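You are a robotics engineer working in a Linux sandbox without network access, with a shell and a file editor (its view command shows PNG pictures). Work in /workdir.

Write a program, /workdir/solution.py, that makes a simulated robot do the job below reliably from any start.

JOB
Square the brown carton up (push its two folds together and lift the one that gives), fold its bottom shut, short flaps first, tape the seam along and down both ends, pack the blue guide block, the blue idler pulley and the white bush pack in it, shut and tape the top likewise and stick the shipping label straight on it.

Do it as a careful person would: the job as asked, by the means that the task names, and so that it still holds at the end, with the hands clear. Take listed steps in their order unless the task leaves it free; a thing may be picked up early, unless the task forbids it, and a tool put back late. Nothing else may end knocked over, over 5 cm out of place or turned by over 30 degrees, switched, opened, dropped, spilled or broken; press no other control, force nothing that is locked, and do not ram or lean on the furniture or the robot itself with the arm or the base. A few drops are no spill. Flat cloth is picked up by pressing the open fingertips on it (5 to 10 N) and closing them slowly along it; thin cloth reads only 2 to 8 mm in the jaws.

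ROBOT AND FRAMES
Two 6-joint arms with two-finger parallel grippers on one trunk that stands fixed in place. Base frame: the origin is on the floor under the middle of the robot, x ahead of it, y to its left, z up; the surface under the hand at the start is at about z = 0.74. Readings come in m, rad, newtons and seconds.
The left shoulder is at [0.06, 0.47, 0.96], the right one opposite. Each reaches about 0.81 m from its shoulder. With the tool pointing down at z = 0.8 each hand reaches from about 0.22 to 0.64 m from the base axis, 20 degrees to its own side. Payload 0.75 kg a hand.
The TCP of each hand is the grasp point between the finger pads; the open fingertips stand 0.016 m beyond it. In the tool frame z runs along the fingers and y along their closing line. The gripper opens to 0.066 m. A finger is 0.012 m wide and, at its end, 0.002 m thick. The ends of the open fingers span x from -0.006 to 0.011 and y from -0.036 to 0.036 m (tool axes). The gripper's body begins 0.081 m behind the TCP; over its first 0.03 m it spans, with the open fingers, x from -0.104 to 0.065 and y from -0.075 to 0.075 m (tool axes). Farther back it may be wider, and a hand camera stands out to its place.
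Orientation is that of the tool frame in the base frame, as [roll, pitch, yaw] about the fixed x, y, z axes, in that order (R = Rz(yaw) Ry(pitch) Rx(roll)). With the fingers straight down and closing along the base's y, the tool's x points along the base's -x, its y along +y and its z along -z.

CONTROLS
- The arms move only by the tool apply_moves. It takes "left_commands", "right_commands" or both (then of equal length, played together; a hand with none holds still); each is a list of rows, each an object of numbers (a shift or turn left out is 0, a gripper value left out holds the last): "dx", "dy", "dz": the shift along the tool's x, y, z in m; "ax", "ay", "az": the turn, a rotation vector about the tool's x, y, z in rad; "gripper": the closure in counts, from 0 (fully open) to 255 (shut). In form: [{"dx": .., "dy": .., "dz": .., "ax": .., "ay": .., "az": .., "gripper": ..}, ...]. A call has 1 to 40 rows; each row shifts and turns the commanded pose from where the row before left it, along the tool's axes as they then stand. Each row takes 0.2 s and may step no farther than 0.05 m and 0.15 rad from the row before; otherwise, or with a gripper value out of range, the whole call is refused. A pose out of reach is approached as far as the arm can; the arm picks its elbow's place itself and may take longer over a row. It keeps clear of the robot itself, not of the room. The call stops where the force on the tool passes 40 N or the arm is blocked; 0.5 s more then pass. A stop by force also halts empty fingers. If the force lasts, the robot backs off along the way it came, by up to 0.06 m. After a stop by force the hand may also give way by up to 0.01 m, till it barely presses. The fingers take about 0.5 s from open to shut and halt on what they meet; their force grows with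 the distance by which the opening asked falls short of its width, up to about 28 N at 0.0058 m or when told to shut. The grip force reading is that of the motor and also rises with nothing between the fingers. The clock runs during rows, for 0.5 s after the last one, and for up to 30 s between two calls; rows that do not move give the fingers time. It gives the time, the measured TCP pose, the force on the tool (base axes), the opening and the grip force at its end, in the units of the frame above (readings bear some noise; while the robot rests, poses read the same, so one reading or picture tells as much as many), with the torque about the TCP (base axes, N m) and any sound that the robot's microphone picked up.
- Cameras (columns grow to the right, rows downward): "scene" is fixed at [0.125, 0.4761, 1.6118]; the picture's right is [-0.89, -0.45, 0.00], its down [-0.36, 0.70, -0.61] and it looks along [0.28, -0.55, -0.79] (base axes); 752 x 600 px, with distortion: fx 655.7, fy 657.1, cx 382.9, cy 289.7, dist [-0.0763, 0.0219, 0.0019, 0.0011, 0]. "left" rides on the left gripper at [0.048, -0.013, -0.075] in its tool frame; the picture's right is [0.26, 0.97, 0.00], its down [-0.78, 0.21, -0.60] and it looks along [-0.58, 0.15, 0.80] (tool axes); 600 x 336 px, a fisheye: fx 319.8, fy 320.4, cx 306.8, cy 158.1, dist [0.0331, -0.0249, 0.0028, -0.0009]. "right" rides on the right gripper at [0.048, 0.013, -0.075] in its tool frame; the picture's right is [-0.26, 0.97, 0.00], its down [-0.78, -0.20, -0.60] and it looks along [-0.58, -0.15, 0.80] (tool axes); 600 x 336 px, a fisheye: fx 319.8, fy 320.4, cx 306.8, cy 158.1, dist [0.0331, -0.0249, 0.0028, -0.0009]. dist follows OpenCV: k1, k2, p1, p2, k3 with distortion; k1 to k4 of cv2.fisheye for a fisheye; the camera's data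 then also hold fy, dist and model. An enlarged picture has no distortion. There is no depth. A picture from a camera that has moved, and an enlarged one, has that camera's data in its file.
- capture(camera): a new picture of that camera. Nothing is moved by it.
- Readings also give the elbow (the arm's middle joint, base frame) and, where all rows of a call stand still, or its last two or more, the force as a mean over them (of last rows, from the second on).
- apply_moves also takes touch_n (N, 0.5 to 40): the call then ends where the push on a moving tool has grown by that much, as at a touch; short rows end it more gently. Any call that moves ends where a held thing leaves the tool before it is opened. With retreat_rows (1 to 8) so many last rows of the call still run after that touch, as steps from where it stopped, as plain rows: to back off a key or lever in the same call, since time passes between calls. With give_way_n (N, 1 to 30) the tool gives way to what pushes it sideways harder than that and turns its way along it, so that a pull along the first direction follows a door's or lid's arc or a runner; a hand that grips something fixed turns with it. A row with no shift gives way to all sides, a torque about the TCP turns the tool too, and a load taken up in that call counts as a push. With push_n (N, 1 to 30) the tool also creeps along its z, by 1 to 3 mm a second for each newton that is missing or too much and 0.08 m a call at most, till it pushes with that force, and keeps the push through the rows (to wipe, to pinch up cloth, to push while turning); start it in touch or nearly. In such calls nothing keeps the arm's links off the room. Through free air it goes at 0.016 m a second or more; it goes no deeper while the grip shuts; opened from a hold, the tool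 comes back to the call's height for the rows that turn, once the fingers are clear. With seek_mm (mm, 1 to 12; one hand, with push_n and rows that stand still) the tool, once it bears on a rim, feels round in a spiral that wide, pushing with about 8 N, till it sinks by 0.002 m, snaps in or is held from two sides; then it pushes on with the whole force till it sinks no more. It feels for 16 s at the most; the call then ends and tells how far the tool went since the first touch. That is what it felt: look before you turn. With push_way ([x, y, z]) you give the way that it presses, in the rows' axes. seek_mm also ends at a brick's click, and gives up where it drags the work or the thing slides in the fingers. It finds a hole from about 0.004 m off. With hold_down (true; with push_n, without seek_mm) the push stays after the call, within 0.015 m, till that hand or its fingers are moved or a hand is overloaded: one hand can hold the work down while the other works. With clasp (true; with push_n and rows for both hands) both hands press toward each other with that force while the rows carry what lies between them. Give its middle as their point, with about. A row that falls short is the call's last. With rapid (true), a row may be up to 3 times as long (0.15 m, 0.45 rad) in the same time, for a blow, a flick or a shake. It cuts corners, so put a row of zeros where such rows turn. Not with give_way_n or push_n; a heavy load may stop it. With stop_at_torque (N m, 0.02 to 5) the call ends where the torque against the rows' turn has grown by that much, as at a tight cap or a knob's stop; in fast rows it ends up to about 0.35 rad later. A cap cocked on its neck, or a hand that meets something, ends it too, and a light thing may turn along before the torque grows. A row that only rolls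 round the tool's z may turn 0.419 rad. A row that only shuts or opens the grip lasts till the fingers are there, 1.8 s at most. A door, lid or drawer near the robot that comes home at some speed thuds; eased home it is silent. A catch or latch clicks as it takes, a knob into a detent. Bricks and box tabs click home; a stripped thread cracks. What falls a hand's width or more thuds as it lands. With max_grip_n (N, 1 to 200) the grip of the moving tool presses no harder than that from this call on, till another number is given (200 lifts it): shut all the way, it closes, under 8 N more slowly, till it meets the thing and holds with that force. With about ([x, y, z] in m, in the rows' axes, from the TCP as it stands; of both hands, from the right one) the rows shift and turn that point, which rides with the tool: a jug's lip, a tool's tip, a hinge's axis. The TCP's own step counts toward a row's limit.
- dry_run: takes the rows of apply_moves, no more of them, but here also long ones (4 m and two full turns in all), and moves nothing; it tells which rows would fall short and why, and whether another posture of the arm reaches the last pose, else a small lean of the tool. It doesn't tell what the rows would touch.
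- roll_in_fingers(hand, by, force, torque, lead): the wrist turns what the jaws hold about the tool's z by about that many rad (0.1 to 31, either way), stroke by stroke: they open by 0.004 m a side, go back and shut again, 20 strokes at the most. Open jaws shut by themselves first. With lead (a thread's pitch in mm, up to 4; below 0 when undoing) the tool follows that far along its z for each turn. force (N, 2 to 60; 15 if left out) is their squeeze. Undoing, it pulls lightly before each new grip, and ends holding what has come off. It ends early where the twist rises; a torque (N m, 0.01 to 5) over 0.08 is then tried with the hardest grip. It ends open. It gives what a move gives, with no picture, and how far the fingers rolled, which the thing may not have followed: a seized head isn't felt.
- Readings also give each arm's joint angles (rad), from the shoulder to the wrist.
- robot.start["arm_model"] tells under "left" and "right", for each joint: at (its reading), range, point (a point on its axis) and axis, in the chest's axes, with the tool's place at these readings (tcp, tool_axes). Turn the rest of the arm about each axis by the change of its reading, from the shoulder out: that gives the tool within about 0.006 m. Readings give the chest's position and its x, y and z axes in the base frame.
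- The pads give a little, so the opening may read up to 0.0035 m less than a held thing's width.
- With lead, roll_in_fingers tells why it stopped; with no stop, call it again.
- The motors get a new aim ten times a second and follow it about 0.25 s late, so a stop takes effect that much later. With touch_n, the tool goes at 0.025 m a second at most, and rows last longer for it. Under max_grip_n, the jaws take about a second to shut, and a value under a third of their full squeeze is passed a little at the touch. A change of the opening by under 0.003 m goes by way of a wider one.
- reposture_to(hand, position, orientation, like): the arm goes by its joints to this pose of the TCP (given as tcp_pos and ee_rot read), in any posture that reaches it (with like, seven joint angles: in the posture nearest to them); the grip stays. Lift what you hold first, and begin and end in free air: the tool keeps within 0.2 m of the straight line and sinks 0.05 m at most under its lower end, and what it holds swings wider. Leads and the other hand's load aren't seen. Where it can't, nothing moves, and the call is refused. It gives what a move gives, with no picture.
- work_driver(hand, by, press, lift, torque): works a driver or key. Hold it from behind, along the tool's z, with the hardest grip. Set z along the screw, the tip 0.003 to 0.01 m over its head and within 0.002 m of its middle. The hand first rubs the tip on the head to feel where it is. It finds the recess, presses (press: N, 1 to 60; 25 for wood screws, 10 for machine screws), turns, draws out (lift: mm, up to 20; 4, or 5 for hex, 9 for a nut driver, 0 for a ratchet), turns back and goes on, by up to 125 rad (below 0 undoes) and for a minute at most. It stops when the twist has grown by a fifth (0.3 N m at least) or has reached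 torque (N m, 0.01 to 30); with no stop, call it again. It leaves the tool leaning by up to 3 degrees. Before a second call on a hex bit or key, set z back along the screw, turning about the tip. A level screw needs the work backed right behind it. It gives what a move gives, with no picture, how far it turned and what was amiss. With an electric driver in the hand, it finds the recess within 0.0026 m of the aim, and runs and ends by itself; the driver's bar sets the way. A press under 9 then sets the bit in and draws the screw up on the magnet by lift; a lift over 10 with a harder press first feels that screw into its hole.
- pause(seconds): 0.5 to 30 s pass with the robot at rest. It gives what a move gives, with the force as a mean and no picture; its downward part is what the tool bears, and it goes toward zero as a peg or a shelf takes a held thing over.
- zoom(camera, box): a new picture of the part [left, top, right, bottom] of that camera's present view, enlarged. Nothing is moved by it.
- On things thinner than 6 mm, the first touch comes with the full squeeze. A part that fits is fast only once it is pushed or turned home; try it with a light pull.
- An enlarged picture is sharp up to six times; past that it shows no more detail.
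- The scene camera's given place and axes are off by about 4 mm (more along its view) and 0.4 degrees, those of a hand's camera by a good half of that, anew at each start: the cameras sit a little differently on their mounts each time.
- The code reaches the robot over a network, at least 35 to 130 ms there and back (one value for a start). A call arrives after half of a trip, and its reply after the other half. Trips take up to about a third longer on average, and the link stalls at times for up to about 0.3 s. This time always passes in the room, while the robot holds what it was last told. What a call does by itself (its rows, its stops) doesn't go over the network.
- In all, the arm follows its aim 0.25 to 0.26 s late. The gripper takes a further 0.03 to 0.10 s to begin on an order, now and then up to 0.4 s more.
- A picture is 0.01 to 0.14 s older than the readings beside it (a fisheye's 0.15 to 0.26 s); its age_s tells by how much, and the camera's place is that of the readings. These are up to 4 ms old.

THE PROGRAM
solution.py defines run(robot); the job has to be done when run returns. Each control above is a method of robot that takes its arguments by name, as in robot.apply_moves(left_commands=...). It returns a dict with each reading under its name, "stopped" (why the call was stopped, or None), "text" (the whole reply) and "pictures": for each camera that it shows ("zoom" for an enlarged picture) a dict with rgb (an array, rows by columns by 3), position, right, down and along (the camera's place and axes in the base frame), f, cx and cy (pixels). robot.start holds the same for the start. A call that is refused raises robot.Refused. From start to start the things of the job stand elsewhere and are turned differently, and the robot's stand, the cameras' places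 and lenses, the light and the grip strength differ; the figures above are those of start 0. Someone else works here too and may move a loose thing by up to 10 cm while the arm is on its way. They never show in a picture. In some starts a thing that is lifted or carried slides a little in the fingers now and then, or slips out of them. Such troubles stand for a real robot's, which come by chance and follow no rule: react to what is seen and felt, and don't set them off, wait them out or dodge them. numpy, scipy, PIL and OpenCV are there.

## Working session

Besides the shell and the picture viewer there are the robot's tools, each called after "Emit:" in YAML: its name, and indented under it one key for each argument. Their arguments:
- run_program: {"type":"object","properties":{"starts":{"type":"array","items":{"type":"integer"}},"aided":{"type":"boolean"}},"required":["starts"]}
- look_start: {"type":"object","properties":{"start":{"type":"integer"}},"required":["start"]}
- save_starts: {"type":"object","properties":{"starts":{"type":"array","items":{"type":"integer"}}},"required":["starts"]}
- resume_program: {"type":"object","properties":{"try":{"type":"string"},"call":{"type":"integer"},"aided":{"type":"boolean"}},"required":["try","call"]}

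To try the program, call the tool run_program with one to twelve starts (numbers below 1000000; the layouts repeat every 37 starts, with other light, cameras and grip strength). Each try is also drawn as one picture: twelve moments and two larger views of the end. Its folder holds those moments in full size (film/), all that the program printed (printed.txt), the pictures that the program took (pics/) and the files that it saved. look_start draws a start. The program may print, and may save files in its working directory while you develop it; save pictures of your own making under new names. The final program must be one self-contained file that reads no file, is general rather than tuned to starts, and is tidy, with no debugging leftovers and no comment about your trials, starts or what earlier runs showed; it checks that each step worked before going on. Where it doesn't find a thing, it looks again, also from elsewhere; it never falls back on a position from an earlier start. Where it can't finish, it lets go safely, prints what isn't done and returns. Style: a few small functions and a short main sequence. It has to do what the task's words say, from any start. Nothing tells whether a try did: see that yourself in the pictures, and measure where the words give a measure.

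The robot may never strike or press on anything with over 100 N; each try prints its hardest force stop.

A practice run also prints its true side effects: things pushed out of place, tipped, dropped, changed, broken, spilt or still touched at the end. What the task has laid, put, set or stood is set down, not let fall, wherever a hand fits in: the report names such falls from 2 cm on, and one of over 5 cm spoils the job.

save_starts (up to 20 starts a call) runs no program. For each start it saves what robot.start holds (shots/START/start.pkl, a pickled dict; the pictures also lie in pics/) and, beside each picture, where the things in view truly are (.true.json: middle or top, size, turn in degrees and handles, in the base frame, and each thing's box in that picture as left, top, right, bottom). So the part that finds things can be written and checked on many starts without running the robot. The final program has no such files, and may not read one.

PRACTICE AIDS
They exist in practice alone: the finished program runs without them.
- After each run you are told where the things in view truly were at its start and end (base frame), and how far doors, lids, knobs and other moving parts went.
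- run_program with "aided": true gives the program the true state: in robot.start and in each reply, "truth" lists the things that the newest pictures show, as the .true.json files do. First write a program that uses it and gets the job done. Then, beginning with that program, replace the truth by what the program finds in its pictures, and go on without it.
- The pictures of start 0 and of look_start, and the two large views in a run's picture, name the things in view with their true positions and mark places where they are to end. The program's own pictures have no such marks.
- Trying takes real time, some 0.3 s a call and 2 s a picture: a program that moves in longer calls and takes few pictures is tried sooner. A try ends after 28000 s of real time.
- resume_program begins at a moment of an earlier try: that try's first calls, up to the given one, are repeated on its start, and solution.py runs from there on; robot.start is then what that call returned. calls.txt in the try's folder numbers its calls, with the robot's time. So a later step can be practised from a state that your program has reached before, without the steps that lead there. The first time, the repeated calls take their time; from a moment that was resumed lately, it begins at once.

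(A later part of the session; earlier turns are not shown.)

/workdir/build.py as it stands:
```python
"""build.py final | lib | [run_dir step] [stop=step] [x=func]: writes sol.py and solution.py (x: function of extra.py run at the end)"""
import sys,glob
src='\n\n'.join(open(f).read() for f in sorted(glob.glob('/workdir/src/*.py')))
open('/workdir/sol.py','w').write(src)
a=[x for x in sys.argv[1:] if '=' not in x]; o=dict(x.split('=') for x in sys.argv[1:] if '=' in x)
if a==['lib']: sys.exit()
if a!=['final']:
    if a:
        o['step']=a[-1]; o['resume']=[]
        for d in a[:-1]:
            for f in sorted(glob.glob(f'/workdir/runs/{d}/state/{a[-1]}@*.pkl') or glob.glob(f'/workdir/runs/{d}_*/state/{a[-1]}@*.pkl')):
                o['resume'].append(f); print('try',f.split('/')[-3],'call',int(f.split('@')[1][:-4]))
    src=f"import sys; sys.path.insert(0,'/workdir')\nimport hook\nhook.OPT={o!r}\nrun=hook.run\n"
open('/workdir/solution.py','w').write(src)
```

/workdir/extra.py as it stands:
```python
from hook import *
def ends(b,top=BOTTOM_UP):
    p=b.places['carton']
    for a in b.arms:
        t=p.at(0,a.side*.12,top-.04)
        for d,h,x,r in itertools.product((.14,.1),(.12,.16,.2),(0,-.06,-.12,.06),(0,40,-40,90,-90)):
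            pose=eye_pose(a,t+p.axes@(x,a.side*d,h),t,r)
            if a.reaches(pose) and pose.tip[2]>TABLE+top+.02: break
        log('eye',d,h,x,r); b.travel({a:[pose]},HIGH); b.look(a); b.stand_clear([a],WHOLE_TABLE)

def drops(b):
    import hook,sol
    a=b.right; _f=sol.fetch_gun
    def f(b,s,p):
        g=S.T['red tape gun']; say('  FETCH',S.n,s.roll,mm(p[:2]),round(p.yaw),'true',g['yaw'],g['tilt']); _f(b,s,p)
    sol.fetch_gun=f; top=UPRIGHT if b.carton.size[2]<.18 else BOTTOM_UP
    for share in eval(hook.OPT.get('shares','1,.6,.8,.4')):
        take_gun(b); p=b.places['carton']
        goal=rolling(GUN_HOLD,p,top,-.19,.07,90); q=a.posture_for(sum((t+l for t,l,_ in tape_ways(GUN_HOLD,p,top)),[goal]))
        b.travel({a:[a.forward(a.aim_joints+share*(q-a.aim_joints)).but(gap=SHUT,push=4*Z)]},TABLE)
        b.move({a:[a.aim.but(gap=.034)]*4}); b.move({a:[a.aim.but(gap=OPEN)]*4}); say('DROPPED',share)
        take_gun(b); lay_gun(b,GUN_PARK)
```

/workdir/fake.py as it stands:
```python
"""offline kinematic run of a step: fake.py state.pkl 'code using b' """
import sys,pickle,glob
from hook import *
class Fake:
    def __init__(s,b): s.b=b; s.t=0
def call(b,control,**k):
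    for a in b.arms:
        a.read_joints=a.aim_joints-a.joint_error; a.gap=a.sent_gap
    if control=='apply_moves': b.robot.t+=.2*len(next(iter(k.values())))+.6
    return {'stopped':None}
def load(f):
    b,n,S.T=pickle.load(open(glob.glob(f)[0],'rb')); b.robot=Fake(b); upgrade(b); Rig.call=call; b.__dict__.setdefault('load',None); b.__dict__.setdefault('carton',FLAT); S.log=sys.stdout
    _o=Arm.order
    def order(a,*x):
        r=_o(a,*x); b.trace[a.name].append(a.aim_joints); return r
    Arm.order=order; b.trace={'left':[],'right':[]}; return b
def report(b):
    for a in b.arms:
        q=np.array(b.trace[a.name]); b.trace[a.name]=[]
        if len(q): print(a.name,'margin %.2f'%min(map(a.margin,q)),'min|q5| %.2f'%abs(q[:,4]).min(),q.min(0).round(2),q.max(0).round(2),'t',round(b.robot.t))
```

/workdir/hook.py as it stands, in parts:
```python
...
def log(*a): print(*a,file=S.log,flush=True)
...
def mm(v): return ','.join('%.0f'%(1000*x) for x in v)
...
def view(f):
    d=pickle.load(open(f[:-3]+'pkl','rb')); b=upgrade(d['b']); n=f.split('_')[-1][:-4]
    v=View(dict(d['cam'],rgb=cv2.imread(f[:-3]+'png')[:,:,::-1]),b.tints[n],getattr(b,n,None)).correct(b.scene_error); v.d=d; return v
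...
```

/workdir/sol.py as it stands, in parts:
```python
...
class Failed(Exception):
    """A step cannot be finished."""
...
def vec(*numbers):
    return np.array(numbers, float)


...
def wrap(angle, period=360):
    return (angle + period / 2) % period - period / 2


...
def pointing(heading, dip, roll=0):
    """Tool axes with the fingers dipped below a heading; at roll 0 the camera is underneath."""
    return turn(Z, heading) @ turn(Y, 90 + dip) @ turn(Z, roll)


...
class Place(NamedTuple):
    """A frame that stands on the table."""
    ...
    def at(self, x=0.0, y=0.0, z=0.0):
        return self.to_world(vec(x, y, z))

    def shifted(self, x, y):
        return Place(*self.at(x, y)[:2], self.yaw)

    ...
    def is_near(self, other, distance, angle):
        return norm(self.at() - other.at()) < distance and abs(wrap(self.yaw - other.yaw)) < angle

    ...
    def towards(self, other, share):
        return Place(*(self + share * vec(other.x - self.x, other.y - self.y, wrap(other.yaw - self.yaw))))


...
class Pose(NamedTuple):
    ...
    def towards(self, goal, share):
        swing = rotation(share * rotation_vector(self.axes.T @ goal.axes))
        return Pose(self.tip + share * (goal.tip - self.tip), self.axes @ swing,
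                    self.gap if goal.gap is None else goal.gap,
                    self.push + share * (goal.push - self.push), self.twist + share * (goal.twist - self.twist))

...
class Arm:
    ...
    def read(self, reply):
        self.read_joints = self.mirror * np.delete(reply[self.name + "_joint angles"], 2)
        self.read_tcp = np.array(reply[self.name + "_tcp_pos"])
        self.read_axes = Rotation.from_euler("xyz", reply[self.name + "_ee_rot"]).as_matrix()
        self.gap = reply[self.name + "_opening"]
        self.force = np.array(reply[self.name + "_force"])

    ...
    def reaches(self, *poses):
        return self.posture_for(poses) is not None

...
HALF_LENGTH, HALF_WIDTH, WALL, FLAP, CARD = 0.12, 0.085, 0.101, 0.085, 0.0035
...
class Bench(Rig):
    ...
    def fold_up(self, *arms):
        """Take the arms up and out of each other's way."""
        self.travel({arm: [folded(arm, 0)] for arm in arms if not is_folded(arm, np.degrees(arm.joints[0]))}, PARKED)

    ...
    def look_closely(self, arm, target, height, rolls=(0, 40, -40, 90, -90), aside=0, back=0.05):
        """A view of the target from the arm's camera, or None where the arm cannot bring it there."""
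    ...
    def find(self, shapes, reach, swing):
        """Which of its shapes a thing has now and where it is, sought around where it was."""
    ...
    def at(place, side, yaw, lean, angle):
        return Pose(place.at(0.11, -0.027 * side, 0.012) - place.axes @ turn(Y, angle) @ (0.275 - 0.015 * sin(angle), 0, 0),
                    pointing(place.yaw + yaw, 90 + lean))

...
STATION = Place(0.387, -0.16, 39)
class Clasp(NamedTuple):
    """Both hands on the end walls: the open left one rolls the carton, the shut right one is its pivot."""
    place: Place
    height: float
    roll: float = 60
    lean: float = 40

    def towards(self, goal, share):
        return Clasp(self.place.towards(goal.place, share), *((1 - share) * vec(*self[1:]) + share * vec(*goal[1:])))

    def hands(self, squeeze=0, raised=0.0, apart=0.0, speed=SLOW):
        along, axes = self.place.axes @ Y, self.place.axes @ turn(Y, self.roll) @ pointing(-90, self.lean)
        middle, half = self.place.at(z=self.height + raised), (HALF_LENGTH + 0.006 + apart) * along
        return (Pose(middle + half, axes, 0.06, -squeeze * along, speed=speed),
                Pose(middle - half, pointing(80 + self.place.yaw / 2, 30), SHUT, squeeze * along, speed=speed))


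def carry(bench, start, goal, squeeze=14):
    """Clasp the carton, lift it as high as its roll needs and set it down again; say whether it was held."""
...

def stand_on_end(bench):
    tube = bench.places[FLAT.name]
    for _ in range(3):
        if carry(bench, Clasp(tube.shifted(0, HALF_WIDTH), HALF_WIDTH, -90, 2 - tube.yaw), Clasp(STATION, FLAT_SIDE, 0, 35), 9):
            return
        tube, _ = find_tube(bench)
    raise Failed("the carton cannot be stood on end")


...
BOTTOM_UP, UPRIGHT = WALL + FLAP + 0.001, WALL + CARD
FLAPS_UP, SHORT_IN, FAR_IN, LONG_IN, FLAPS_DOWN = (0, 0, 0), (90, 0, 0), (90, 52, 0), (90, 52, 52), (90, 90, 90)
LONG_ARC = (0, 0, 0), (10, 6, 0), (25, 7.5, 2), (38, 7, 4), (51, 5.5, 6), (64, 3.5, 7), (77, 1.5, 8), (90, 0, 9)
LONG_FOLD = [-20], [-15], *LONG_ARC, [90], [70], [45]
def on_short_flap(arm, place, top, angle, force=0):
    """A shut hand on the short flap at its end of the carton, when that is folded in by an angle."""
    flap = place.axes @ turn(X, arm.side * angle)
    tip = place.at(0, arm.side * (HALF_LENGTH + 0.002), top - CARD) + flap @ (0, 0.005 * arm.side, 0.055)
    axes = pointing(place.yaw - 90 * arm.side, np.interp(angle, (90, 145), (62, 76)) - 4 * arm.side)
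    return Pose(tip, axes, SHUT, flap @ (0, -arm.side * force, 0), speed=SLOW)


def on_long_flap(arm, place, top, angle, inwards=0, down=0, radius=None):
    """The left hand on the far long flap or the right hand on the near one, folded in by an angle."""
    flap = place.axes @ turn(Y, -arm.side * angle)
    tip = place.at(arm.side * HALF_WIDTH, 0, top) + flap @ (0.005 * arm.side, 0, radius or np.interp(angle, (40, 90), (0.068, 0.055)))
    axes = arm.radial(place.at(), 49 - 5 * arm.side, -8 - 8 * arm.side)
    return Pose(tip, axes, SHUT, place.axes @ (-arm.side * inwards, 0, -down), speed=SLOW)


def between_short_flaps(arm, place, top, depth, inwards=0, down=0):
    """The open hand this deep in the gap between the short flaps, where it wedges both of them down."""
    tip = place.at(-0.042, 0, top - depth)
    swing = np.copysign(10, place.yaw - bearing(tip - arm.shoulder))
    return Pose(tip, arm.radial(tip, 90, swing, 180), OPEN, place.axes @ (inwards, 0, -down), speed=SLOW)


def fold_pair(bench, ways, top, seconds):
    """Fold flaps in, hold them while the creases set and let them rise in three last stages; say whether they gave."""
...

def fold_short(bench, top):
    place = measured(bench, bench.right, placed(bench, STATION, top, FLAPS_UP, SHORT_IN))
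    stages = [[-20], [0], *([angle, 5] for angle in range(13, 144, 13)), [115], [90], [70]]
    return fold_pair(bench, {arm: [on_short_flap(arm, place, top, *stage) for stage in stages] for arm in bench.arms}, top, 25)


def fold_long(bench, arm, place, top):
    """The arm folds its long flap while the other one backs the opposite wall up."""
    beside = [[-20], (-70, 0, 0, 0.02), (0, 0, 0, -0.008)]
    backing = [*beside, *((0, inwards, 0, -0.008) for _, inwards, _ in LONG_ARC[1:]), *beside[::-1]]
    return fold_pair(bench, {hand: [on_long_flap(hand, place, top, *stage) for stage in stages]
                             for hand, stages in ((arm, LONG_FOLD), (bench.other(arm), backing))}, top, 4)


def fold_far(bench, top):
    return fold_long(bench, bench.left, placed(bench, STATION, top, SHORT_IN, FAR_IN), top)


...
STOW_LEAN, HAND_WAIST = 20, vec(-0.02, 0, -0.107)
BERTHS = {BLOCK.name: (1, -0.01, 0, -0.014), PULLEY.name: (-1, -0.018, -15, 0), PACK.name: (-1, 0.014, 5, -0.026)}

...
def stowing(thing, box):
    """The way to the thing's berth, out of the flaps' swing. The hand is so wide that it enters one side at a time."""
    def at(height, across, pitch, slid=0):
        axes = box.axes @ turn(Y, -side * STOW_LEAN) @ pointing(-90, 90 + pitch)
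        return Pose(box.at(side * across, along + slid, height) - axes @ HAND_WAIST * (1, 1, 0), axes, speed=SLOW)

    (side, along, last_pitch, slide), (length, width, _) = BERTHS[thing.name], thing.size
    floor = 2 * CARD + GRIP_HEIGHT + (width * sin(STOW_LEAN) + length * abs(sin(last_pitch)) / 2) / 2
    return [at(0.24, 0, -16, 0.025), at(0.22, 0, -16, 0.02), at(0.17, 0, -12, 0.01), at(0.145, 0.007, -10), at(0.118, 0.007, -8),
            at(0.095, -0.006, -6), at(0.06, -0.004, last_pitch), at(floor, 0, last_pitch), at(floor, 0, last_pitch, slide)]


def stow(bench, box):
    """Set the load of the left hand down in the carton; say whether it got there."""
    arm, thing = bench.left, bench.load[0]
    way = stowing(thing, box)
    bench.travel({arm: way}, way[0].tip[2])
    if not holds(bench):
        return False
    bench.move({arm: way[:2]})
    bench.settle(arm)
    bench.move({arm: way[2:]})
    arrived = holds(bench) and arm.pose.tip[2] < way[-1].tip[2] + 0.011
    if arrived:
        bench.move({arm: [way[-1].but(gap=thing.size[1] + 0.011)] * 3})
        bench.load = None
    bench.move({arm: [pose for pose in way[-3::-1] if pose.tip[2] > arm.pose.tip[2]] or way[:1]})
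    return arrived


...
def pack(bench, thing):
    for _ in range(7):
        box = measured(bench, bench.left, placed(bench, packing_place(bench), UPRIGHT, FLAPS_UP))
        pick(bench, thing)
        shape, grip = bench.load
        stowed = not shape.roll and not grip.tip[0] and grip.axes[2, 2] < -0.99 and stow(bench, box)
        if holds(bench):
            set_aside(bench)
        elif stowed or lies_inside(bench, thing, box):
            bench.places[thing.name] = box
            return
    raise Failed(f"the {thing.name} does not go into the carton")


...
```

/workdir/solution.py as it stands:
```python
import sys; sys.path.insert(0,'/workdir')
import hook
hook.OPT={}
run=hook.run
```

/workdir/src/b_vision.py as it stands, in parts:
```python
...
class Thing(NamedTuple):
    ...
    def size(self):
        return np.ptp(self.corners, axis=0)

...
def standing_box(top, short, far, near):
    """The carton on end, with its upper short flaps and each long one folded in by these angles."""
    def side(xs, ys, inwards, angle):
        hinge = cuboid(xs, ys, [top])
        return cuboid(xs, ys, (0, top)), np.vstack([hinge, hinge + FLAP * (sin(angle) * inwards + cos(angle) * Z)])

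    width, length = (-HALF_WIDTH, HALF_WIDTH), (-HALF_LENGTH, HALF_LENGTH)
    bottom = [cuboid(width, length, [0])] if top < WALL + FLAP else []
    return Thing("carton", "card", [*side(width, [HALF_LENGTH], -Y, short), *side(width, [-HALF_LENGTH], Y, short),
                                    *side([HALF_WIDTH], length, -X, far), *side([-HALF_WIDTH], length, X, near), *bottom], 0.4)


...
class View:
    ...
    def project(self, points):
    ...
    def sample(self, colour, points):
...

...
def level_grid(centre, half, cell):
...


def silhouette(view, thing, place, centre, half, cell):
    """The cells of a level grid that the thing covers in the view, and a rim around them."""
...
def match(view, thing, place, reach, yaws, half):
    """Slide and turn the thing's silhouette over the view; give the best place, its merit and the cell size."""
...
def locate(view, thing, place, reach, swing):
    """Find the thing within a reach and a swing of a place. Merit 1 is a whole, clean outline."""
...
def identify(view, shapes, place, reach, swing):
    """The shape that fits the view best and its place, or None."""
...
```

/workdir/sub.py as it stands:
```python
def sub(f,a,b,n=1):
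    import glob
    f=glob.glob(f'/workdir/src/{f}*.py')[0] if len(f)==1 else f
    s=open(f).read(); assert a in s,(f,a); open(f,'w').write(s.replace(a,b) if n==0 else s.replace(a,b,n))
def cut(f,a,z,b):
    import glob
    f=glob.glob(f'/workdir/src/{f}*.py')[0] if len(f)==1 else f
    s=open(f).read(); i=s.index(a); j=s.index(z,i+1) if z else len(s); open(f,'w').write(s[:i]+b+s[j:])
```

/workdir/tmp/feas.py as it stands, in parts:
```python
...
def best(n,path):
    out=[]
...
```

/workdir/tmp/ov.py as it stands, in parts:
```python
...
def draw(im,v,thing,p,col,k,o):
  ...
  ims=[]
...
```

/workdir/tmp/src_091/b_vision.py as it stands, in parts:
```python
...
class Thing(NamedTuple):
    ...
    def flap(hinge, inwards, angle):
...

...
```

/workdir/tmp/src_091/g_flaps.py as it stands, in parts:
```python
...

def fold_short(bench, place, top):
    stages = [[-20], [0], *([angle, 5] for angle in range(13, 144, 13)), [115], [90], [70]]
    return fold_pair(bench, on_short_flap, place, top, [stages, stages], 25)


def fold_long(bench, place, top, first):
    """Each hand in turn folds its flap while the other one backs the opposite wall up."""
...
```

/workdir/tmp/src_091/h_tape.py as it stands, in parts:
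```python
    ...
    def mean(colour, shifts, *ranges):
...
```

View /workdir/tmp/a.png

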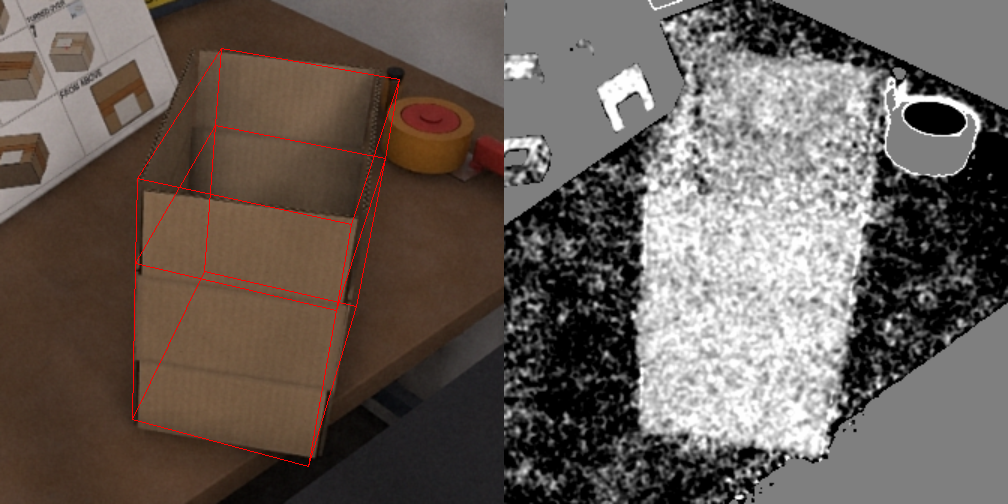

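```bash
cd /workdir && python3 - <<'E'
import sys; sys.path.insert(0,'/workdir'); sys.path.insert(0,'/workdir/tmp')
from ov import *
v=view('runs/102_start19/my/154_scene.png'); th=standing_box(BOTTOM_UP,0,0,0)
for y in range(26,44,2):
    p=Place(.378,-.163,y); c=p.at(z=.13); half=120; cell=.0025; sl=6
    patch=v.sample('card',level_grid(c,half+sl,cell)); i,r=silhouette(v,th,p,c,half,cell)
    print(y,int(cv2.matchTemplate(patch,i-r,cv2.TM_CCORR).max()),int(cv2.matchTemplate(patch,i,cv2.TM_CCORR).max()),int(i.sum()),end=' | ')
o=vec(150,110).astype(int); r,c=v.project(Place(.38,-.164,0).at(z=.13)); o=(vec(c,r)-168).astype(int)
im=cv2.resize(v.picture['rgb'][o[1]:o[1]+336,o[0]:o[0]+336,::-1],(840,840)); draw(im,v,th,Place(.379,-.164,36.7),(0,0,255),2.5,o); cv2.imwrite('tmp/a.png',im[40:820,150:780])
E
```

```text
26 12402 9444 21435 | 28 12621 9666 21038 | 30 12805 9862 20657 | 32 12983 10076 20148 | 34 12868 10130 19655 | 36 12890 10157 19523 | 38 12881 10153 19498 | 40 12899 10134 19616 | 42 12812 10073 19610 | 
```

View /workdir/tmp/a.png

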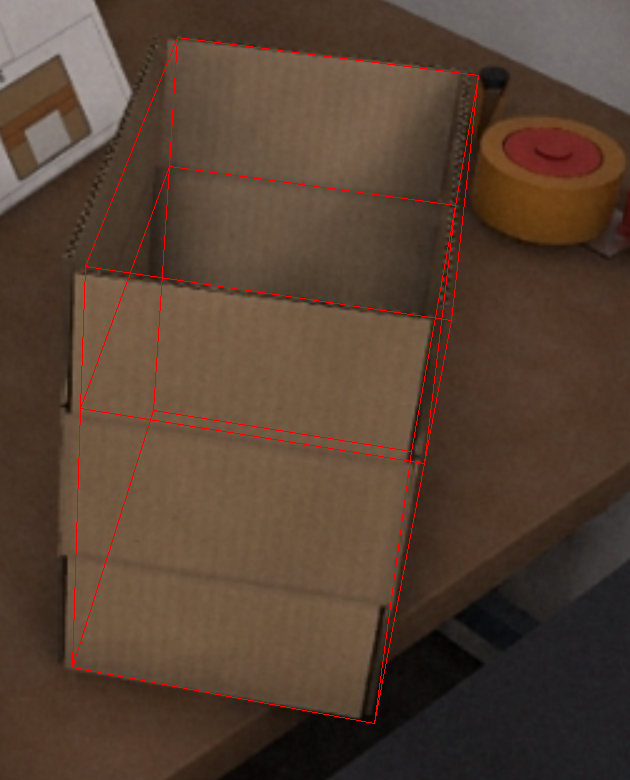

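```bash
cd /workdir && cat > tmp/boxerr.py <<'E'
import sys; sys.path.insert(0,'/workdir')
from hook import *
import glob,sol
from multiprocessing import Pool
cv2.setNumThreads(1)
ST=FLAPS_UP,SHORT_IN,FAR_IN,LONG_IN,FLAPS_DOWN
def one(r):
    o=[];L=open(f'runs/{r}/log.txt').read().split('\n'); st=0; k=0; seen=set()
    for i,l in enumerate(L):
        if l.startswith('====='): st=int(l.split()[1]); k=3 if st in(6,10) else 4 if st==11 else 0
        if 'fold_short' in l and 'fold_pair' in l: k=1
        if 'run_tape' in l: k=4
        if st in(5,9) and re.search(r' bb(9|5)\d' if st==5 else r' ft(9|5)\d',l) and k==1: k=2
        m=re.match(r'\[(\d+)\] pic (\w+) (\S+)',l)
        if m and st in(5,6,8,9,10) and (st,k,m[2]) not in seen and 'see carton' in L[i+1]:
            w=L[i+1].split(); t=vec(*map(float,w[2].split(',')),float(w[3][1:]))-vec(*map(float,w[6].split(',')),float(w[7][1:]))
            seen.add((st,k,m[2])); v=view(f'runs/{r}/my/{int(m[1]):03d}_{m[2]}.pkl'); b=v.d['b']; top=BOTTOM_UP if st<7 else UPRIGHT; e=[]
            for g in 0,.002,.0035,.005:
                sol.HALF_WIDTH,sol.HALF_LENGTH=.085+g,.12+g
                p,me=locate(v,standing_box(top,*ST[k]),b.places['carton'],*((.15,30) if m[2]=='scene' else (.03,12))); e.append([p.x*1000-t[0],p.y*1000-t[1],wrap(p.yaw-t[2],180),me])
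            o.append((r,int(m[1]),m[2]=='scene',k,e))
    return o
with Pool(4) as P: R=sum(P.map(one,[f.split('/')[1] for g in sys.argv[1:] for f in sorted(glob.glob(f'runs/{g}_*'))]),[])
for sc in True,False:
    E=np.array([r[4] for r in R if r[2]==sc]); print(sc,len(E))
    for j in range(4): print('  sd',E[:,j,:3].std(0).round(1),'yaw 90/97/max',np.percentile(abs(E[:,j,2]),(90,97,100)).round(1),'merit',E[:,j,3].mean().round(2),E[:,j,3].min().round(2))
print([(r[0],r[1],r[3],round(r[4][2][2],1)) for r in R if abs(r[4][2][2])>2.7])
E
python3 tmp/boxerr.py 096 102 | sed 's/np.float64//g'
```

```text
True 133
  sd [4.1 3.8 1.6] yaw 90/97/max [2.4 3.8 6.4] merit 0.83 0.65
  sd [3.9 3.4 1.1] yaw 90/97/max [1.5 2.1 5.6] merit 0.84 0.66
  sd [4.  3.4 1.1] yaw 90/97/max [1.5 2.1 7.1] merit 0.83 0.65
  sd [4.2 3.6 1.3] yaw 90/97/max [1.9 2.6 7.1] merit 0.81 0.63
False 39
  sd [3.9 3.9 0.8] yaw 90/97/max [1.5 2.  2.1] merit 0.68 0.57
  sd [4.  4.2 0.7] yaw 90/97/max [1.5 2.  2.3] merit 0.67 0.56
  sd [4.1 4.4 0.7] yaw 90/97/max [2.  2.4 2.5] merit 0.65 0.54
  sd [4.7 5.5 0.8] yaw 90/97/max [2.6 3.  3.1] merit 0.63 0.52
[('102_start19', 154, 0, (-3.7)), ('102_start23', 193, 2, (-7.1))]
```

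```bash
cd /workdir && grep -B15 "^FAILED" runs/102_start17/log.txt | cut -c1-150 | sed -n '1,5p;12,14p'; python3 - <<'E'
import sys; sys.path.insert(0,'/workdir')
from fake import *
b=load('runs/102_start17/state/9@*')
def ok(start,goal):
    way=[start.towards(goal,s)._replace(height=start.height+.012).hands() for s in np.linspace(0,1,5)]
    st=[start.hands(0,.13,.05),start.hands(0,.015,.025),start.hands(),*way,goal.hands(),goal.hands(0,.015,.025),goal.hands(0,.15,.05)]
    return [a.reaches(*p) for a,p in zip(b.arms,zip(*st))]
rng=np.random.default_rng(0); P=[Place(*(STATION+rng.uniform(-1,1,3)*(.07,.07,22))) for _ in range(60)]
for top in UPRIGHT,BOTTOM_UP:
  for roll,lean in (60,40),(30,40),(0,40),(60,25),(30,25),(30,55),(0,55):
    r=np.array([ok(Clasp(p,top-.03,roll,lean),Clasp(STATION,top-.03,roll,lean)) for p in P]); print(top,roll,lean,r.mean(0).round(2),ok(Clasp(PACKING,top-.03,roll,lean),Clasp(STATION,top-.03,roll,lean)))
  print([mm(p[:2])+' %d'%p.yaw for p,x in zip(P,r) if not x[1]])
E
```

```text
    see carton157/0 383,-154 y49.0 m0.69 ERR 7,3 y0.8
    249,-41,944  0.35 [-1.1  0.3  2.1 -2.7  0.5  1.7] 0.95 [-1.1  0.3  2.1  0.4 -0.5 -1.5]
    268,-57,830 STAND 0.26 [-1.1  0.6  2.  -2.8  0.8  1.8] 0.58 [-1.1  0.6  2.   0.3 -0.8 -1.3]
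    287,-74,814  0.30 [-1.1  0.7  1.9 -2.8  0.8  1.8] 0.50 [-1.1  0.7  1.9  0.4 -0.8 -1.3]
    287,-74,814  0.30 [-1.1  0.7  1.9 -2.8  0.8  1.8] 0.50 [-1.1  0.7  1.9  0.4 -0.8 -1.3]
    302,-65,826  0.52 [-1.   0.7  1.9 -2.4  0.8  1.6] 0.52 [-1.   0.7  1.9  0.7 -0.8 -1.5]
    305,-63,826  0.51 [-1.   0.7  1.9 -2.4  0.8  1.6] 0.51 [-1.   0.7  1.9  0.8 -0.8 -1.6]
    308,-62,826  0.51 [-0.9  0.7  1.9 -2.3  0.8  1.6] 0.51 [-0.9  0.7  1.9  0.8 -0.8 -1.6]
0.10450000000000001 60 40 [0.68 0.98] [True, True]
0.10450000000000001 30 40 [0.   0.98] [False, True]
0.10450000000000001 0 40 [0.25 0.98] [True, True]
0.10450000000000001 60 25 [0.62 0.98] [True, True]
0.10450000000000001 30 25 [0.6  0.98] [True, True]
0.10450000000000001 30 55 [0.67 0.98] [True, True]
0.10450000000000001 0 55 [0.7  0.98] [False, True]
['438,-93 59']
0.187 60 40 [0.98 0.92] [True, True]
0.187 30 40 [0.   0.92] [False, True]
0.187 0 40 [0.65 0.92] [False, True]
0.187 60 25 [0.8  0.92] [True, True]
0.187 30 25 [0.   0.92] [False, True]
0.187 30 55 [0.97 0.92] [True, True]
0.187 0 55 [1.   0.92] [True, True]
['450,-166 50', '438,-93 59', '423,-158 57', '449,-212 55', '451,-100 49']
```

```bash
cd /workdir && python3 - <<'E'
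from sub import *
sub('b','''    width, length = (-HALF_WIDTH, HALF_WIDTH), (-HALF_LENGTH, HALF_LENGTH)
''','''    width, length = (vec(-1, 1) * (half + 0.7 * CARD) for half in (HALF_WIDTH, HALF_LENGTH))
''')
sub('b','''[*side(width, [HALF_LENGTH], -Y, short), *side(width, [-HALF_LENGTH], Y, short),
                                    *side([HALF_WIDTH], length, -X, far), *side([-HALF_WIDTH], length, X, near), *bottom]''','''[*side(width, length[1:], -Y, short), *side(width, length[:1], Y, short),
                                    *side(width[1:], length, -X, far), *side(width[:1], length, X, near), *bottom]''')
sub('f','''    lean: float = 40
''','''    lean: float = 40
    heading: float = 80
''')
sub('f','pointing(80 + self.place.yaw / 2, 30)','pointing(self.heading + self.place.yaw / 2, 30)')
sub('f','''def stand_on_end(bench):''','''def shift(bench, start, goal, height):
    """Carry the standing carton from one place to another, in a clasp that both arms reach."""
    def reached(first, last):
        stages = first.hands(0, 0.15, 0.05), first.hands(0, 0.015, 0.025), first.hands(), last.hands(), last.hands(0, 0.15, 0.05)
        return all(arm.reaches(*way) for arm, way in zip(bench.arms, zip(*stages)))

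    options = [(Clasp(start, height, *left, heading), Clasp(goal, height, *left, heading))
               for left in ((60, 40), (70, 50), (60, 60), (0, 60)) for heading in (80, 60)]
    carry(bench, *next((option for option in options if reached(*option)), options[0]))


def stand_on_end(bench):''')
cut('g','def fold_short(bench, top):','def fold_long(','''def fold_short(bench, place, top):
    place, stages = measured(bench, place), [[-20], [0], *([angle, 5] for angle in range(13, 144, 13)), [115], [90], [70]]
    return fold_pair(bench, {arm: [on_short_flap(arm, place, top, *stage) for stage in stages] for arm in bench.arms}, top, 25)


''')
cut('g','def fold_far(bench, top):',None,'''def fold_far(bench, place, top):
    return fold_long(bench, bench.left, place, top)


def fold_near(bench, place, top):
    return fold_long(bench, bench.right, place, top)


def fold_far_wedged(bench, place, top):
    """The right hand keeps proud short flaps out of the far flap's way, and holds the carton by resting on the near flap."""
    left, right = bench.arms
    keeping = [[-0.06], [-0.02], *((0.024, inwards / 2, 7) for _, inwards, _ in LONG_ARC[:-2]), [-0.02], *[[-0.06]] * 4]
    return fold_pair(bench, {left: [on_long_flap(left, place.shifted(0, 0.035), top, *stage) for stage in LONG_FOLD],
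                             right: [between_short_flaps(right, place, top, *stage) for stage in keeping]}, top, 4)


def find_box(bench, top, *states):
    """Where the standing carton is, with its flaps in whichever of the states fits best."""
    bench.carton, place = bench.find([standing_box(top, *state) for state in states], 0.15, 30)
    return place


def measured(bench, place):
    """The carton's place as seen from right above it."""
    arm = bench.left if place.y > STATION.y / 2 else bench.right
    view = bench.look_closely(arm, place.at(z=bench.carton.size[2]), 0.24)
    bench.fold_up(arm)
    return (identify(view, [bench.carton], place, 0.03, 12) or (None, place))[1]


def placed(bench, goal, top, *states):
    """The carton's place, after it has been moved to the goal if it stood off it."""
    for _ in range(4):
        place = find_box(bench, top, *states)
        if not place.is_near(goal, 0.018, 4):
            place = measured(bench, place)
        if place.is_near(goal, 0.022, 4.7):
            return place
        shift(bench, place, goal, top - 0.03)
    raise Failed("the carton does not stay within reach")


def fold_flaps(bench, top, states, attempts):
    """Try the folds in turn till the flaps give, and not the whole carton."""
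    for fold in attempts:
        place = placed(bench, STATION, top, *states)
        if fold(bench, place, top) and find_box(bench, top, *states).is_near(place, 0.025, 15):
            return
    raise Failed("the flaps jam")


def close_flaps(bench, top):
    fold_flaps(bench, top, (FLAPS_UP, SHORT_IN), [fold_short] * 4)
    fold_flaps(bench, top, (SHORT_IN, FAR_IN), [fold_far, fold_far_wedged] * 3)
    fold_flaps(bench, top, (FAR_IN, LONG_IN), [fold_near] * 4)
''')
sub('g','place.at(-0.042, 0, top - depth)','place.at(-0.054, 0, top - depth)')
sub('i','measured(bench, bench.left, placed','measured(bench, placed')
sub('i','''at(0.06, -0.004, last_pitch), at(floor, 0, last_pitch), at(floor, 0, last_pitch, slide)]''','''at(0.06, -0.004, last_pitch), at(floor + 0.011, -0.001, last_pitch),
            at(floor + 0.011, -0.001, last_pitch, slide), at(floor, 0, last_pitch, slide)]''')
sub('i','way[-3::-1] if','way[-4::-1] if')
sub('i','(1, -0.01, 0, -0.014)','(1, -0.01, 0, -0.018)')
E
python3 build.py 102_start17 102_start34 9 stop=10
```

```text
try 102_start17 call 349
try 102_start34 call 349
```

Emit:
resume_program:
  try: "102_start34"
  call: 349
  aided: true

```text
start 34: the program ran to its end; ended at 1012 s after 62 calls; force stops 0; side effects: none; picture: runs/103_start34/film.png
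truly, at the start (base frame, m): brown carton middle [0.47, -0.165, 0.742], turned -90.0 degrees; blue guide block middle [0.323, 0.011, 0.754], turned -167.0 degrees; brown carton inside top [0.425, -0.165, 0.828], turned -90.0 degrees; blue idler pulley middle [0.343, 0.168, 0.753], turned 130.0 degrees; white bush pack middle [0.469, 0.218, 0.755], turned -168.0 degrees; shipping label middle [0.585, 0.07, 0.815], turned -90.0 degrees; brown carton back bottom flap middle [0.376, -0.335, 0.752], turned to 0.0 degrees (shut 90.0, open 0.0); brown carton back wall middle [0.47, -0.335, 0.752], turned to 178.0 degrees (shut 90.0, open 0.0); brown carton right bottom flap middle [0.38, -0.37, 0.745], turned to -0.0 degrees (shut 90.0, open 0.0); brown carton right wall middle [0.47, -0.37, 0.745], turned to 2.0 degrees (shut 90.0, open 0.0); brown carton front bottom flap middle [0.376, -0.165, 0.742], turned to 0.0 degrees (shut 90.0, open 0.0); brown carton left bottom flap middle [0.38, -0.13, 0.749], turned to 0.0 degrees (shut 90.0, open 0.0); brown carton left wall middle [0.47, -0.13, 0.749], turned to 2.0 degrees (shut 90.0, open 0.0); brown carton back top flap middle [0.564, -0.335, 0.752], turned to 0.0 degrees (shut 90.0, open 0.0); brown carton right top flap middle [0.56, -0.37, 0.745], turned to -0.0 degrees (shut 90.0, open 0.0); brown carton front top flap middle [0.564, -0.165, 0.742], turned to 0.0 degrees (shut 90.0, open 0.0)
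truly, at the end (base frame, m): brown carton middle [0.454, -0.105, 0.792], turned -51.0 degrees; blue guide block middle [0.408, -0.123, 0.761], turned -139.0 degrees; brown carton inside top [0.387, -0.16, 0.748], turned -51.0 degrees; blue idler pulley middle [0.383, -0.222, 0.76], turned 2.0 degrees; white bush pack middle [0.347, -0.17, 0.761], turned 128.0 degrees; shipping label middle [0.585, 0.07, 0.815], turned -90.0 degrees; brown carton back top flap middle [0.347, -0.195, 0.87], turned to 51.7 degrees (shut 90.0, open 0.0); brown carton left top flap middle [0.338, -0.099, 0.841], turned to 87.9 degrees (shut 90.0, open 0.0); brown carton back wall middle [0.321, -0.216, 0.792], turned to 90.7 degrees (shut 90.0, open 0.0); brown carton left wall middle [0.311, -0.066, 0.792], turned to 89.3 degrees (shut 90.0, open 0.0)
truly, parts that move: brown carton back bottom flap turns from 90 (shut) to 0 (open) degrees: 0 at the start, 0 to 90.5 on the way, 90 at the end; brown carton back wall turns from 90 (shut) to 0 (open) degrees: 178 at the start, 45 to 178 on the way, 90.7 at the end; brown carton right bottom flap turns from 90 (shut) to 0 (open) degrees: -0 at the start, -0 to 156.6 on the way, 89.7 at the end; brown carton right wall turns from 90 (shut) to 0 (open) degrees: 2 at the start, 2 to 135 on the way, 89.3 at the end; brown carton front bottom flap turns from 90 (shut) to 0 (open) degrees: 0 at the start, 0 to 90.4 on the way, 90 at the end; brown carton left bottom flap turns from 90 (shut) to 0 (open) degrees: 0 at the start, 0 to 149.9 on the way, 89.7 at the end; brown carton left wall turns from 90 (shut) to 0 (open) degrees: 2 at the start, 2 to 135 on the way, 89.3 at the end; brown carton back top flap turns from 90 (shut) to 0 (open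) degrees: 0 at the start, -2.1 to 90.3 on the way, 51.7 at the end
DONE 1012s call 411 C 388,-161,792 y39 up90 p-0 w89 bt51 lt87
```

Emit:
resume_program:
  try: "102_start17"
  call: 349
  aided: true

```text
start 17: the program ran to its end; ended at 977 s after 64 calls; force stops 0; side effects: none; picture: runs/104_start17/film.png
truly, at the start (base frame, m): brown carton middle [0.442, -0.159, 0.742], turned -92.0 degrees; blue guide block middle [0.423, 0.096, 0.754], turned 134.0 degrees; brown carton inside top [0.397, -0.158, 0.828], turned -92.0 degrees; blue idler pulley middle [0.29, 0.136, 0.753], turned -84.0 degrees; white bush pack middle [0.458, 0.234, 0.755], turned -33.0 degrees; shipping label middle [0.587, 0.093, 0.815], turned -121.0 degrees; brown carton left bottom flap middle [0.353, -0.122, 0.749], turned to 0.0 degrees (shut 90.0, open 0.0); brown carton front bottom flap middle [0.348, -0.157, 0.742], turned to 0.0 degrees (shut 90.0, open 0.0); brown carton left wall middle [0.443, -0.124, 0.749], turned to 2.0 degrees (shut 90.0, open 0.0); brown carton back bottom flap middle [0.343, -0.326, 0.752], turned to 0.0 degrees (shut 90.0, open 0.0); brown carton back wall middle [0.437, -0.329, 0.752], turned to 178.0 degrees (shut 90.0, open 0.0); brown carton left top flap middle [0.533, -0.127, 0.749], turned to 0.0 degrees (shut 90.0, open 0.0); brown carton front top flap middle [0.536, -0.162, 0.742], turned to 0.0 degrees (shut 90.0, open 0.0); brown carton back top flap middle [0.53, -0.332, 0.752], turned to 0.0 degrees (shut 90.0, open 0.0)
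truly, at the end (base frame, m): brown carton middle [0.452, -0.097, 0.792], turned -50.0 degrees; blue guide block middle [0.407, -0.116, 0.761], turned 44.0 degrees; brown carton inside top [0.386, -0.153, 0.748], turned -50.0 degrees; blue idler pulley middle [0.391, -0.213, 0.76], turned -110.0 degrees; white bush pack middle [0.348, -0.166, 0.761], turned -48.0 degrees; shipping label middle [0.587, 0.093, 0.815], turned -121.0 degrees; brown carton back top flap middle [0.346, -0.188, 0.87], turned to 51.7 degrees (shut 90.0, open 0.0); brown carton right top flap middle [0.437, -0.214, 0.841], turned to 87.7 degrees (shut 90.0, open 0.0); brown carton back wall middle [0.32, -0.21, 0.792], turned to 90.5 degrees (shut 90.0, open 0.0); brown carton right wall middle [0.464, -0.247, 0.792], turned to 89.5 degrees (shut 90.0, open 0.0); brown carton front top flap middle [0.426, -0.119, 0.87], turned to 51.7 degrees (shut 90.0, open 0.0); brown carton left top flap middle [0.336, -0.093, 0.841], turned to 87.7 degrees (shut 90.0, open 0.0); brown carton back bottom flap middle [0.353, -0.182, 0.742], turned to 90.0 degrees (shut 90.0, open 0.0); brown carton right bottom flap middle [0.436, -0.214, 0.745], turned to 89.7 degrees (shut 90.0, open 0.0); brown carton left wall middle [0.308, -0.06, 0.792], turned to 89.5 degrees (shut 90.0, open 0.0); brown carton front bottom flap middle [0.419, -0.125, 0.742], turned to 90.0 degrees (shut 90.0, open 0.0)
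truly, parts that move: brown carton left bottom flap turns from 90 (shut) to 0 (open) degrees: 0 at the start, 0 to 150.8 on the way, 89.7 at the end; brown carton front bottom flap turns from 90 (shut) to 0 (open) degrees: 0 at the start, 0 to 90.3 on the way, 90 at the end; brown carton left wall turns from 90 (shut) to 0 (open) degrees: 2 at the start, 2 to 135 on the way, 89.5 at the end; brown carton back bottom flap turns from 90 (shut) to 0 (open) degrees: 0 at the start, 0 to 90.5 on the way, 90 at the end; brown carton back wall turns from 90 (shut) to 0 (open) degrees: 178 at the start, 45 to 178 on the way, 90.5 at the end; brown carton left top flap turns from 90 (shut) to 0 (open) degrees: 0 at the start, 0 to 137.1 on the way, 87.7 at the end; brown carton front top flap turns from 90 (shut) to 0 (open) degrees: 0 at the start, -0.3 to 90.3 on the way, 51.7 at the end; brown carton back top flap turns from 90 (shut) to 0 (open) degrees: 0 at the start, 0 to 90.3 on the way, 51.7 at the end
DONE 977s call 413 C 386,-154,792 y40 up90 p-0 w90 bb90 bt51 fb90 ft51 lt87 rb89 rt87
```

```bash
cd /workdir && for r in 103 104; do grep "fold_pair" runs/${r}_*/log.txt | tail -n +5 | sed -E 's/s fold_pair</ /; s/ <[a-z]+ [^>]*>//g; s/ (bb|fb|lb|rb)(89|90)//g' | cut -c1-170; done
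```

```text
[379] 917 fold_long | l 480,-90,963 e 2,2,-4 f -5,5,-1 o0 | r 333,-184,1030 e 31,50,63 f 2,2,0 o0 || C 390,-161,792 y38 up90 p-0 w89 ft1 lt83 rt84
[381] 921 fold_long | r 303,-232,974 e 2,1,7 f 3,3,-1 o0 || C 390,-161,792 y38 up90 p0 w89 ft1 lt83 rt84
[382] 926 fold_long | l 459,-117,875 e 44,26,-1 f 10,6,12 o0 | r 322,-218,835 e 2,1,-2 f -5,-5,2 o0 || C 394,-160,792 y37 up90 p0 w89 ft18 lt83 rt84
[383] 931 fold_long | l 479,-92,969 e 1,1,-18 f -1,2,-2 o0 | r 302,-234,987 e 0,-0,1 f 2,2,-1 o0 || C 393,-157,792 y39 up90 p0 w89 ft6 lt83 rt84
[389] 951 fold_far_wedged | l 455,-63,961 e -1,-1,-5 f -4,3,-0 o0 | r 347,-194,959 e -1,-0,-6 f -3,-2,-1 o66 || C 393,-158,792 y39 up90 p-0 w89 ft6 lt83 rt84
[390] 956 fold_far_wedged | l 396,-110,869 e 3,3,-7 f 5,-2,6 o0 | r 350,-192,827 e 2,2,7 f -2,-2,30 o65 || C 392,-157,792 y39 up90 p-0 w89 bt-1 ft71 lt96 rt98
[391] 958 fold_far_wedged | l 391,-115,851 e -1,-2,2 f 1,0,15 o0 | r 347,-194,901 e -1,-0,-4 f 1,1,-1 o66 || C 388,-159,792 y39 up90 p-0 w89 bt-1 ft90 lt90 rt90
[393] 965 fold_far_wedged | l 401,-105,967 e 1,1,-8 f 0,-1,-2 o0 | r 347,-195,980 e -1,-1,-5 f 1,2,-2 o66 || C 388,-159,792 y39 up90 p0 w89 bt-1 ft51 lt87 rt86
[399] 981 fold_long | l 475,-93,963 e -1,-0,-4 f -5,5,-1 o0 | r 332,-184,1027 e 32,51,60 f 2,2,1 o0 || C 388,-160,792 y39 up90 p-0 w89 bt-1 ft51 lt87 rt86
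[401] 985 fold_long | r 301,-234,976 e 1,1,9 f 2,2,-1 o0 || C 388,-159,792 y39 up90 p0 w89 bt-1 ft51 lt87 rt86
[402] 990 fold_long | l 460,-107,835 e 2,1,-2 f 3,1,3 o0 | r 364,-183,872 e 1,1,-4 f -2,-2,6 o0 || C 388,-160,792 y39 up90 p0 w89 bt70 ft51 lt88 rt88
[403] 990 fold_long | l 459,-107,834 e 1,1,-3 f 0,-0,0 o0 | r 369,-179,854 e 4,3,4 f -0,1,17 o0 || C 388,-161,792 y39 up90 p0 w89 bt90 ft51 lt90 rt90
[405] 998 fold_long | l 477,-93,972 e 2,0,-15 f -1,1,-1 o0 | r 356,-190,973 e 0,-0,-2 f 0,1,-3 o0 || C 388,-161,792 y39 up90 p-0 w89 bt51 ft51 lt87 rt87
[379] 878 fold_long | l 479,-91,964 e 0,-0,-3 f -5,5,-1 o0 | r 388,-249,1029 e 87,-19,63 f 2,2,-0 o0 || C 382,-158,792 y39 up90 p0 w88 lt83 rt84
[381] 882 fold_long | r 304,-228,973 e 3,1,6 f 2,1,1 o0 || C 382,-158,792 y39 up90 p0 w88 lt83 rt84
[382] 887 fold_long | l 456,-117,877 e 41,23,1 f 9,6,13 o0 | r 321,-212,836 e 2,3,-1 f -8,-7,6 o0 || C 388,-157,792 y38 up90 p-0 w90 ft24 lt84 rt84
[383] 892 fold_long | l 479,-91,966 e 0,-1,-21 f 1,-1,-2 o0 | r 301,-230,988 e 0,0,1 f 1,3,0 o0 || C 386,-153,792 y40 up90 p0 w90 ft9 lt83 rt84
[390] 914 fold_far_wedged | l 455,-56,963 e -1,-1,-4 f -2,2,1 o0 | r 352,-190,963 e 0,-1,-1 f -2,-2,-0 o66 || C 387,-153,792 y40 up90 p-0 w90 ft9 lt83 rt84
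[391] 919 fold_far_wedged | l 389,-109,868 e -5,-2,-8 f 4,-3,6 o0 | r 352,-188,826 e 1,1,6 f -1,-1,24 o66 || C 386,-153,792 y40 up90 p-0 w90 ft72 lt99 rt94
[392] 921 fold_far_wedged | l 389,-112,850 e -4,-3,0 f 1,-2,15 o0 | r 350,-189,902 e -1,0,-2 f 0,-0,-3 o66 || C 386,-153,792 y40 up90 p-0 w90 ft90 lt90 rt90
[394] 928 fold_far_wedged | l 403,-101,967 e 1,0,-8 f 0,-1,-2 o0 | r 350,-189,983 e -1,0,-2 f 1,1,-2 o66 || C 386,-153,792 y40 up90 p0 w90 ft51 lt87 rt87
[401] 948 fold_long | l 480,-82,965 e 0,0,-2 f -6,4,-0 o0 | r 394,-244,1042 e 89,-18,75 f 2,1,0 o0 || C 386,-153,792 y40 up90 p-0 w90 ft51 lt87 rt87
[403] 952 fold_long | r 308,-225,973 e 3,1,6 f 2,1,-1 o0 || C 386,-153,792 y40 up90 p0 w90 ft51 lt87 rt87
[404] 957 fold_long | l 461,-98,834 e -1,-1,-2 f 0,4,2 o0 | r 369,-174,872 e 0,1,-4 f -3,-3,8 o0 || C 386,-153,792 y40 up90 p0 w90 bt71 ft51 lt88 rt88
[405] 958 fold_long | l 461,-97,832 e -2,-0,-4 f -3,3,1 o0 | r 373,-170,853 e 3,3,3 f -0,-1,16 o0 || C 386,-153,792 y40 up90 p-0 w90 bt90 ft51 lt90 rt90
[407] 965 fold_long | l 479,-83,976 e -0,-0,-10 f 1,0,-3 o0 | r 363,-182,975 e 2,-1,-0 f 0,0,-2 o0 || C 386,-154,792 y40 up90 p-0 w90 bt51 ft51 lt87 rt87
```

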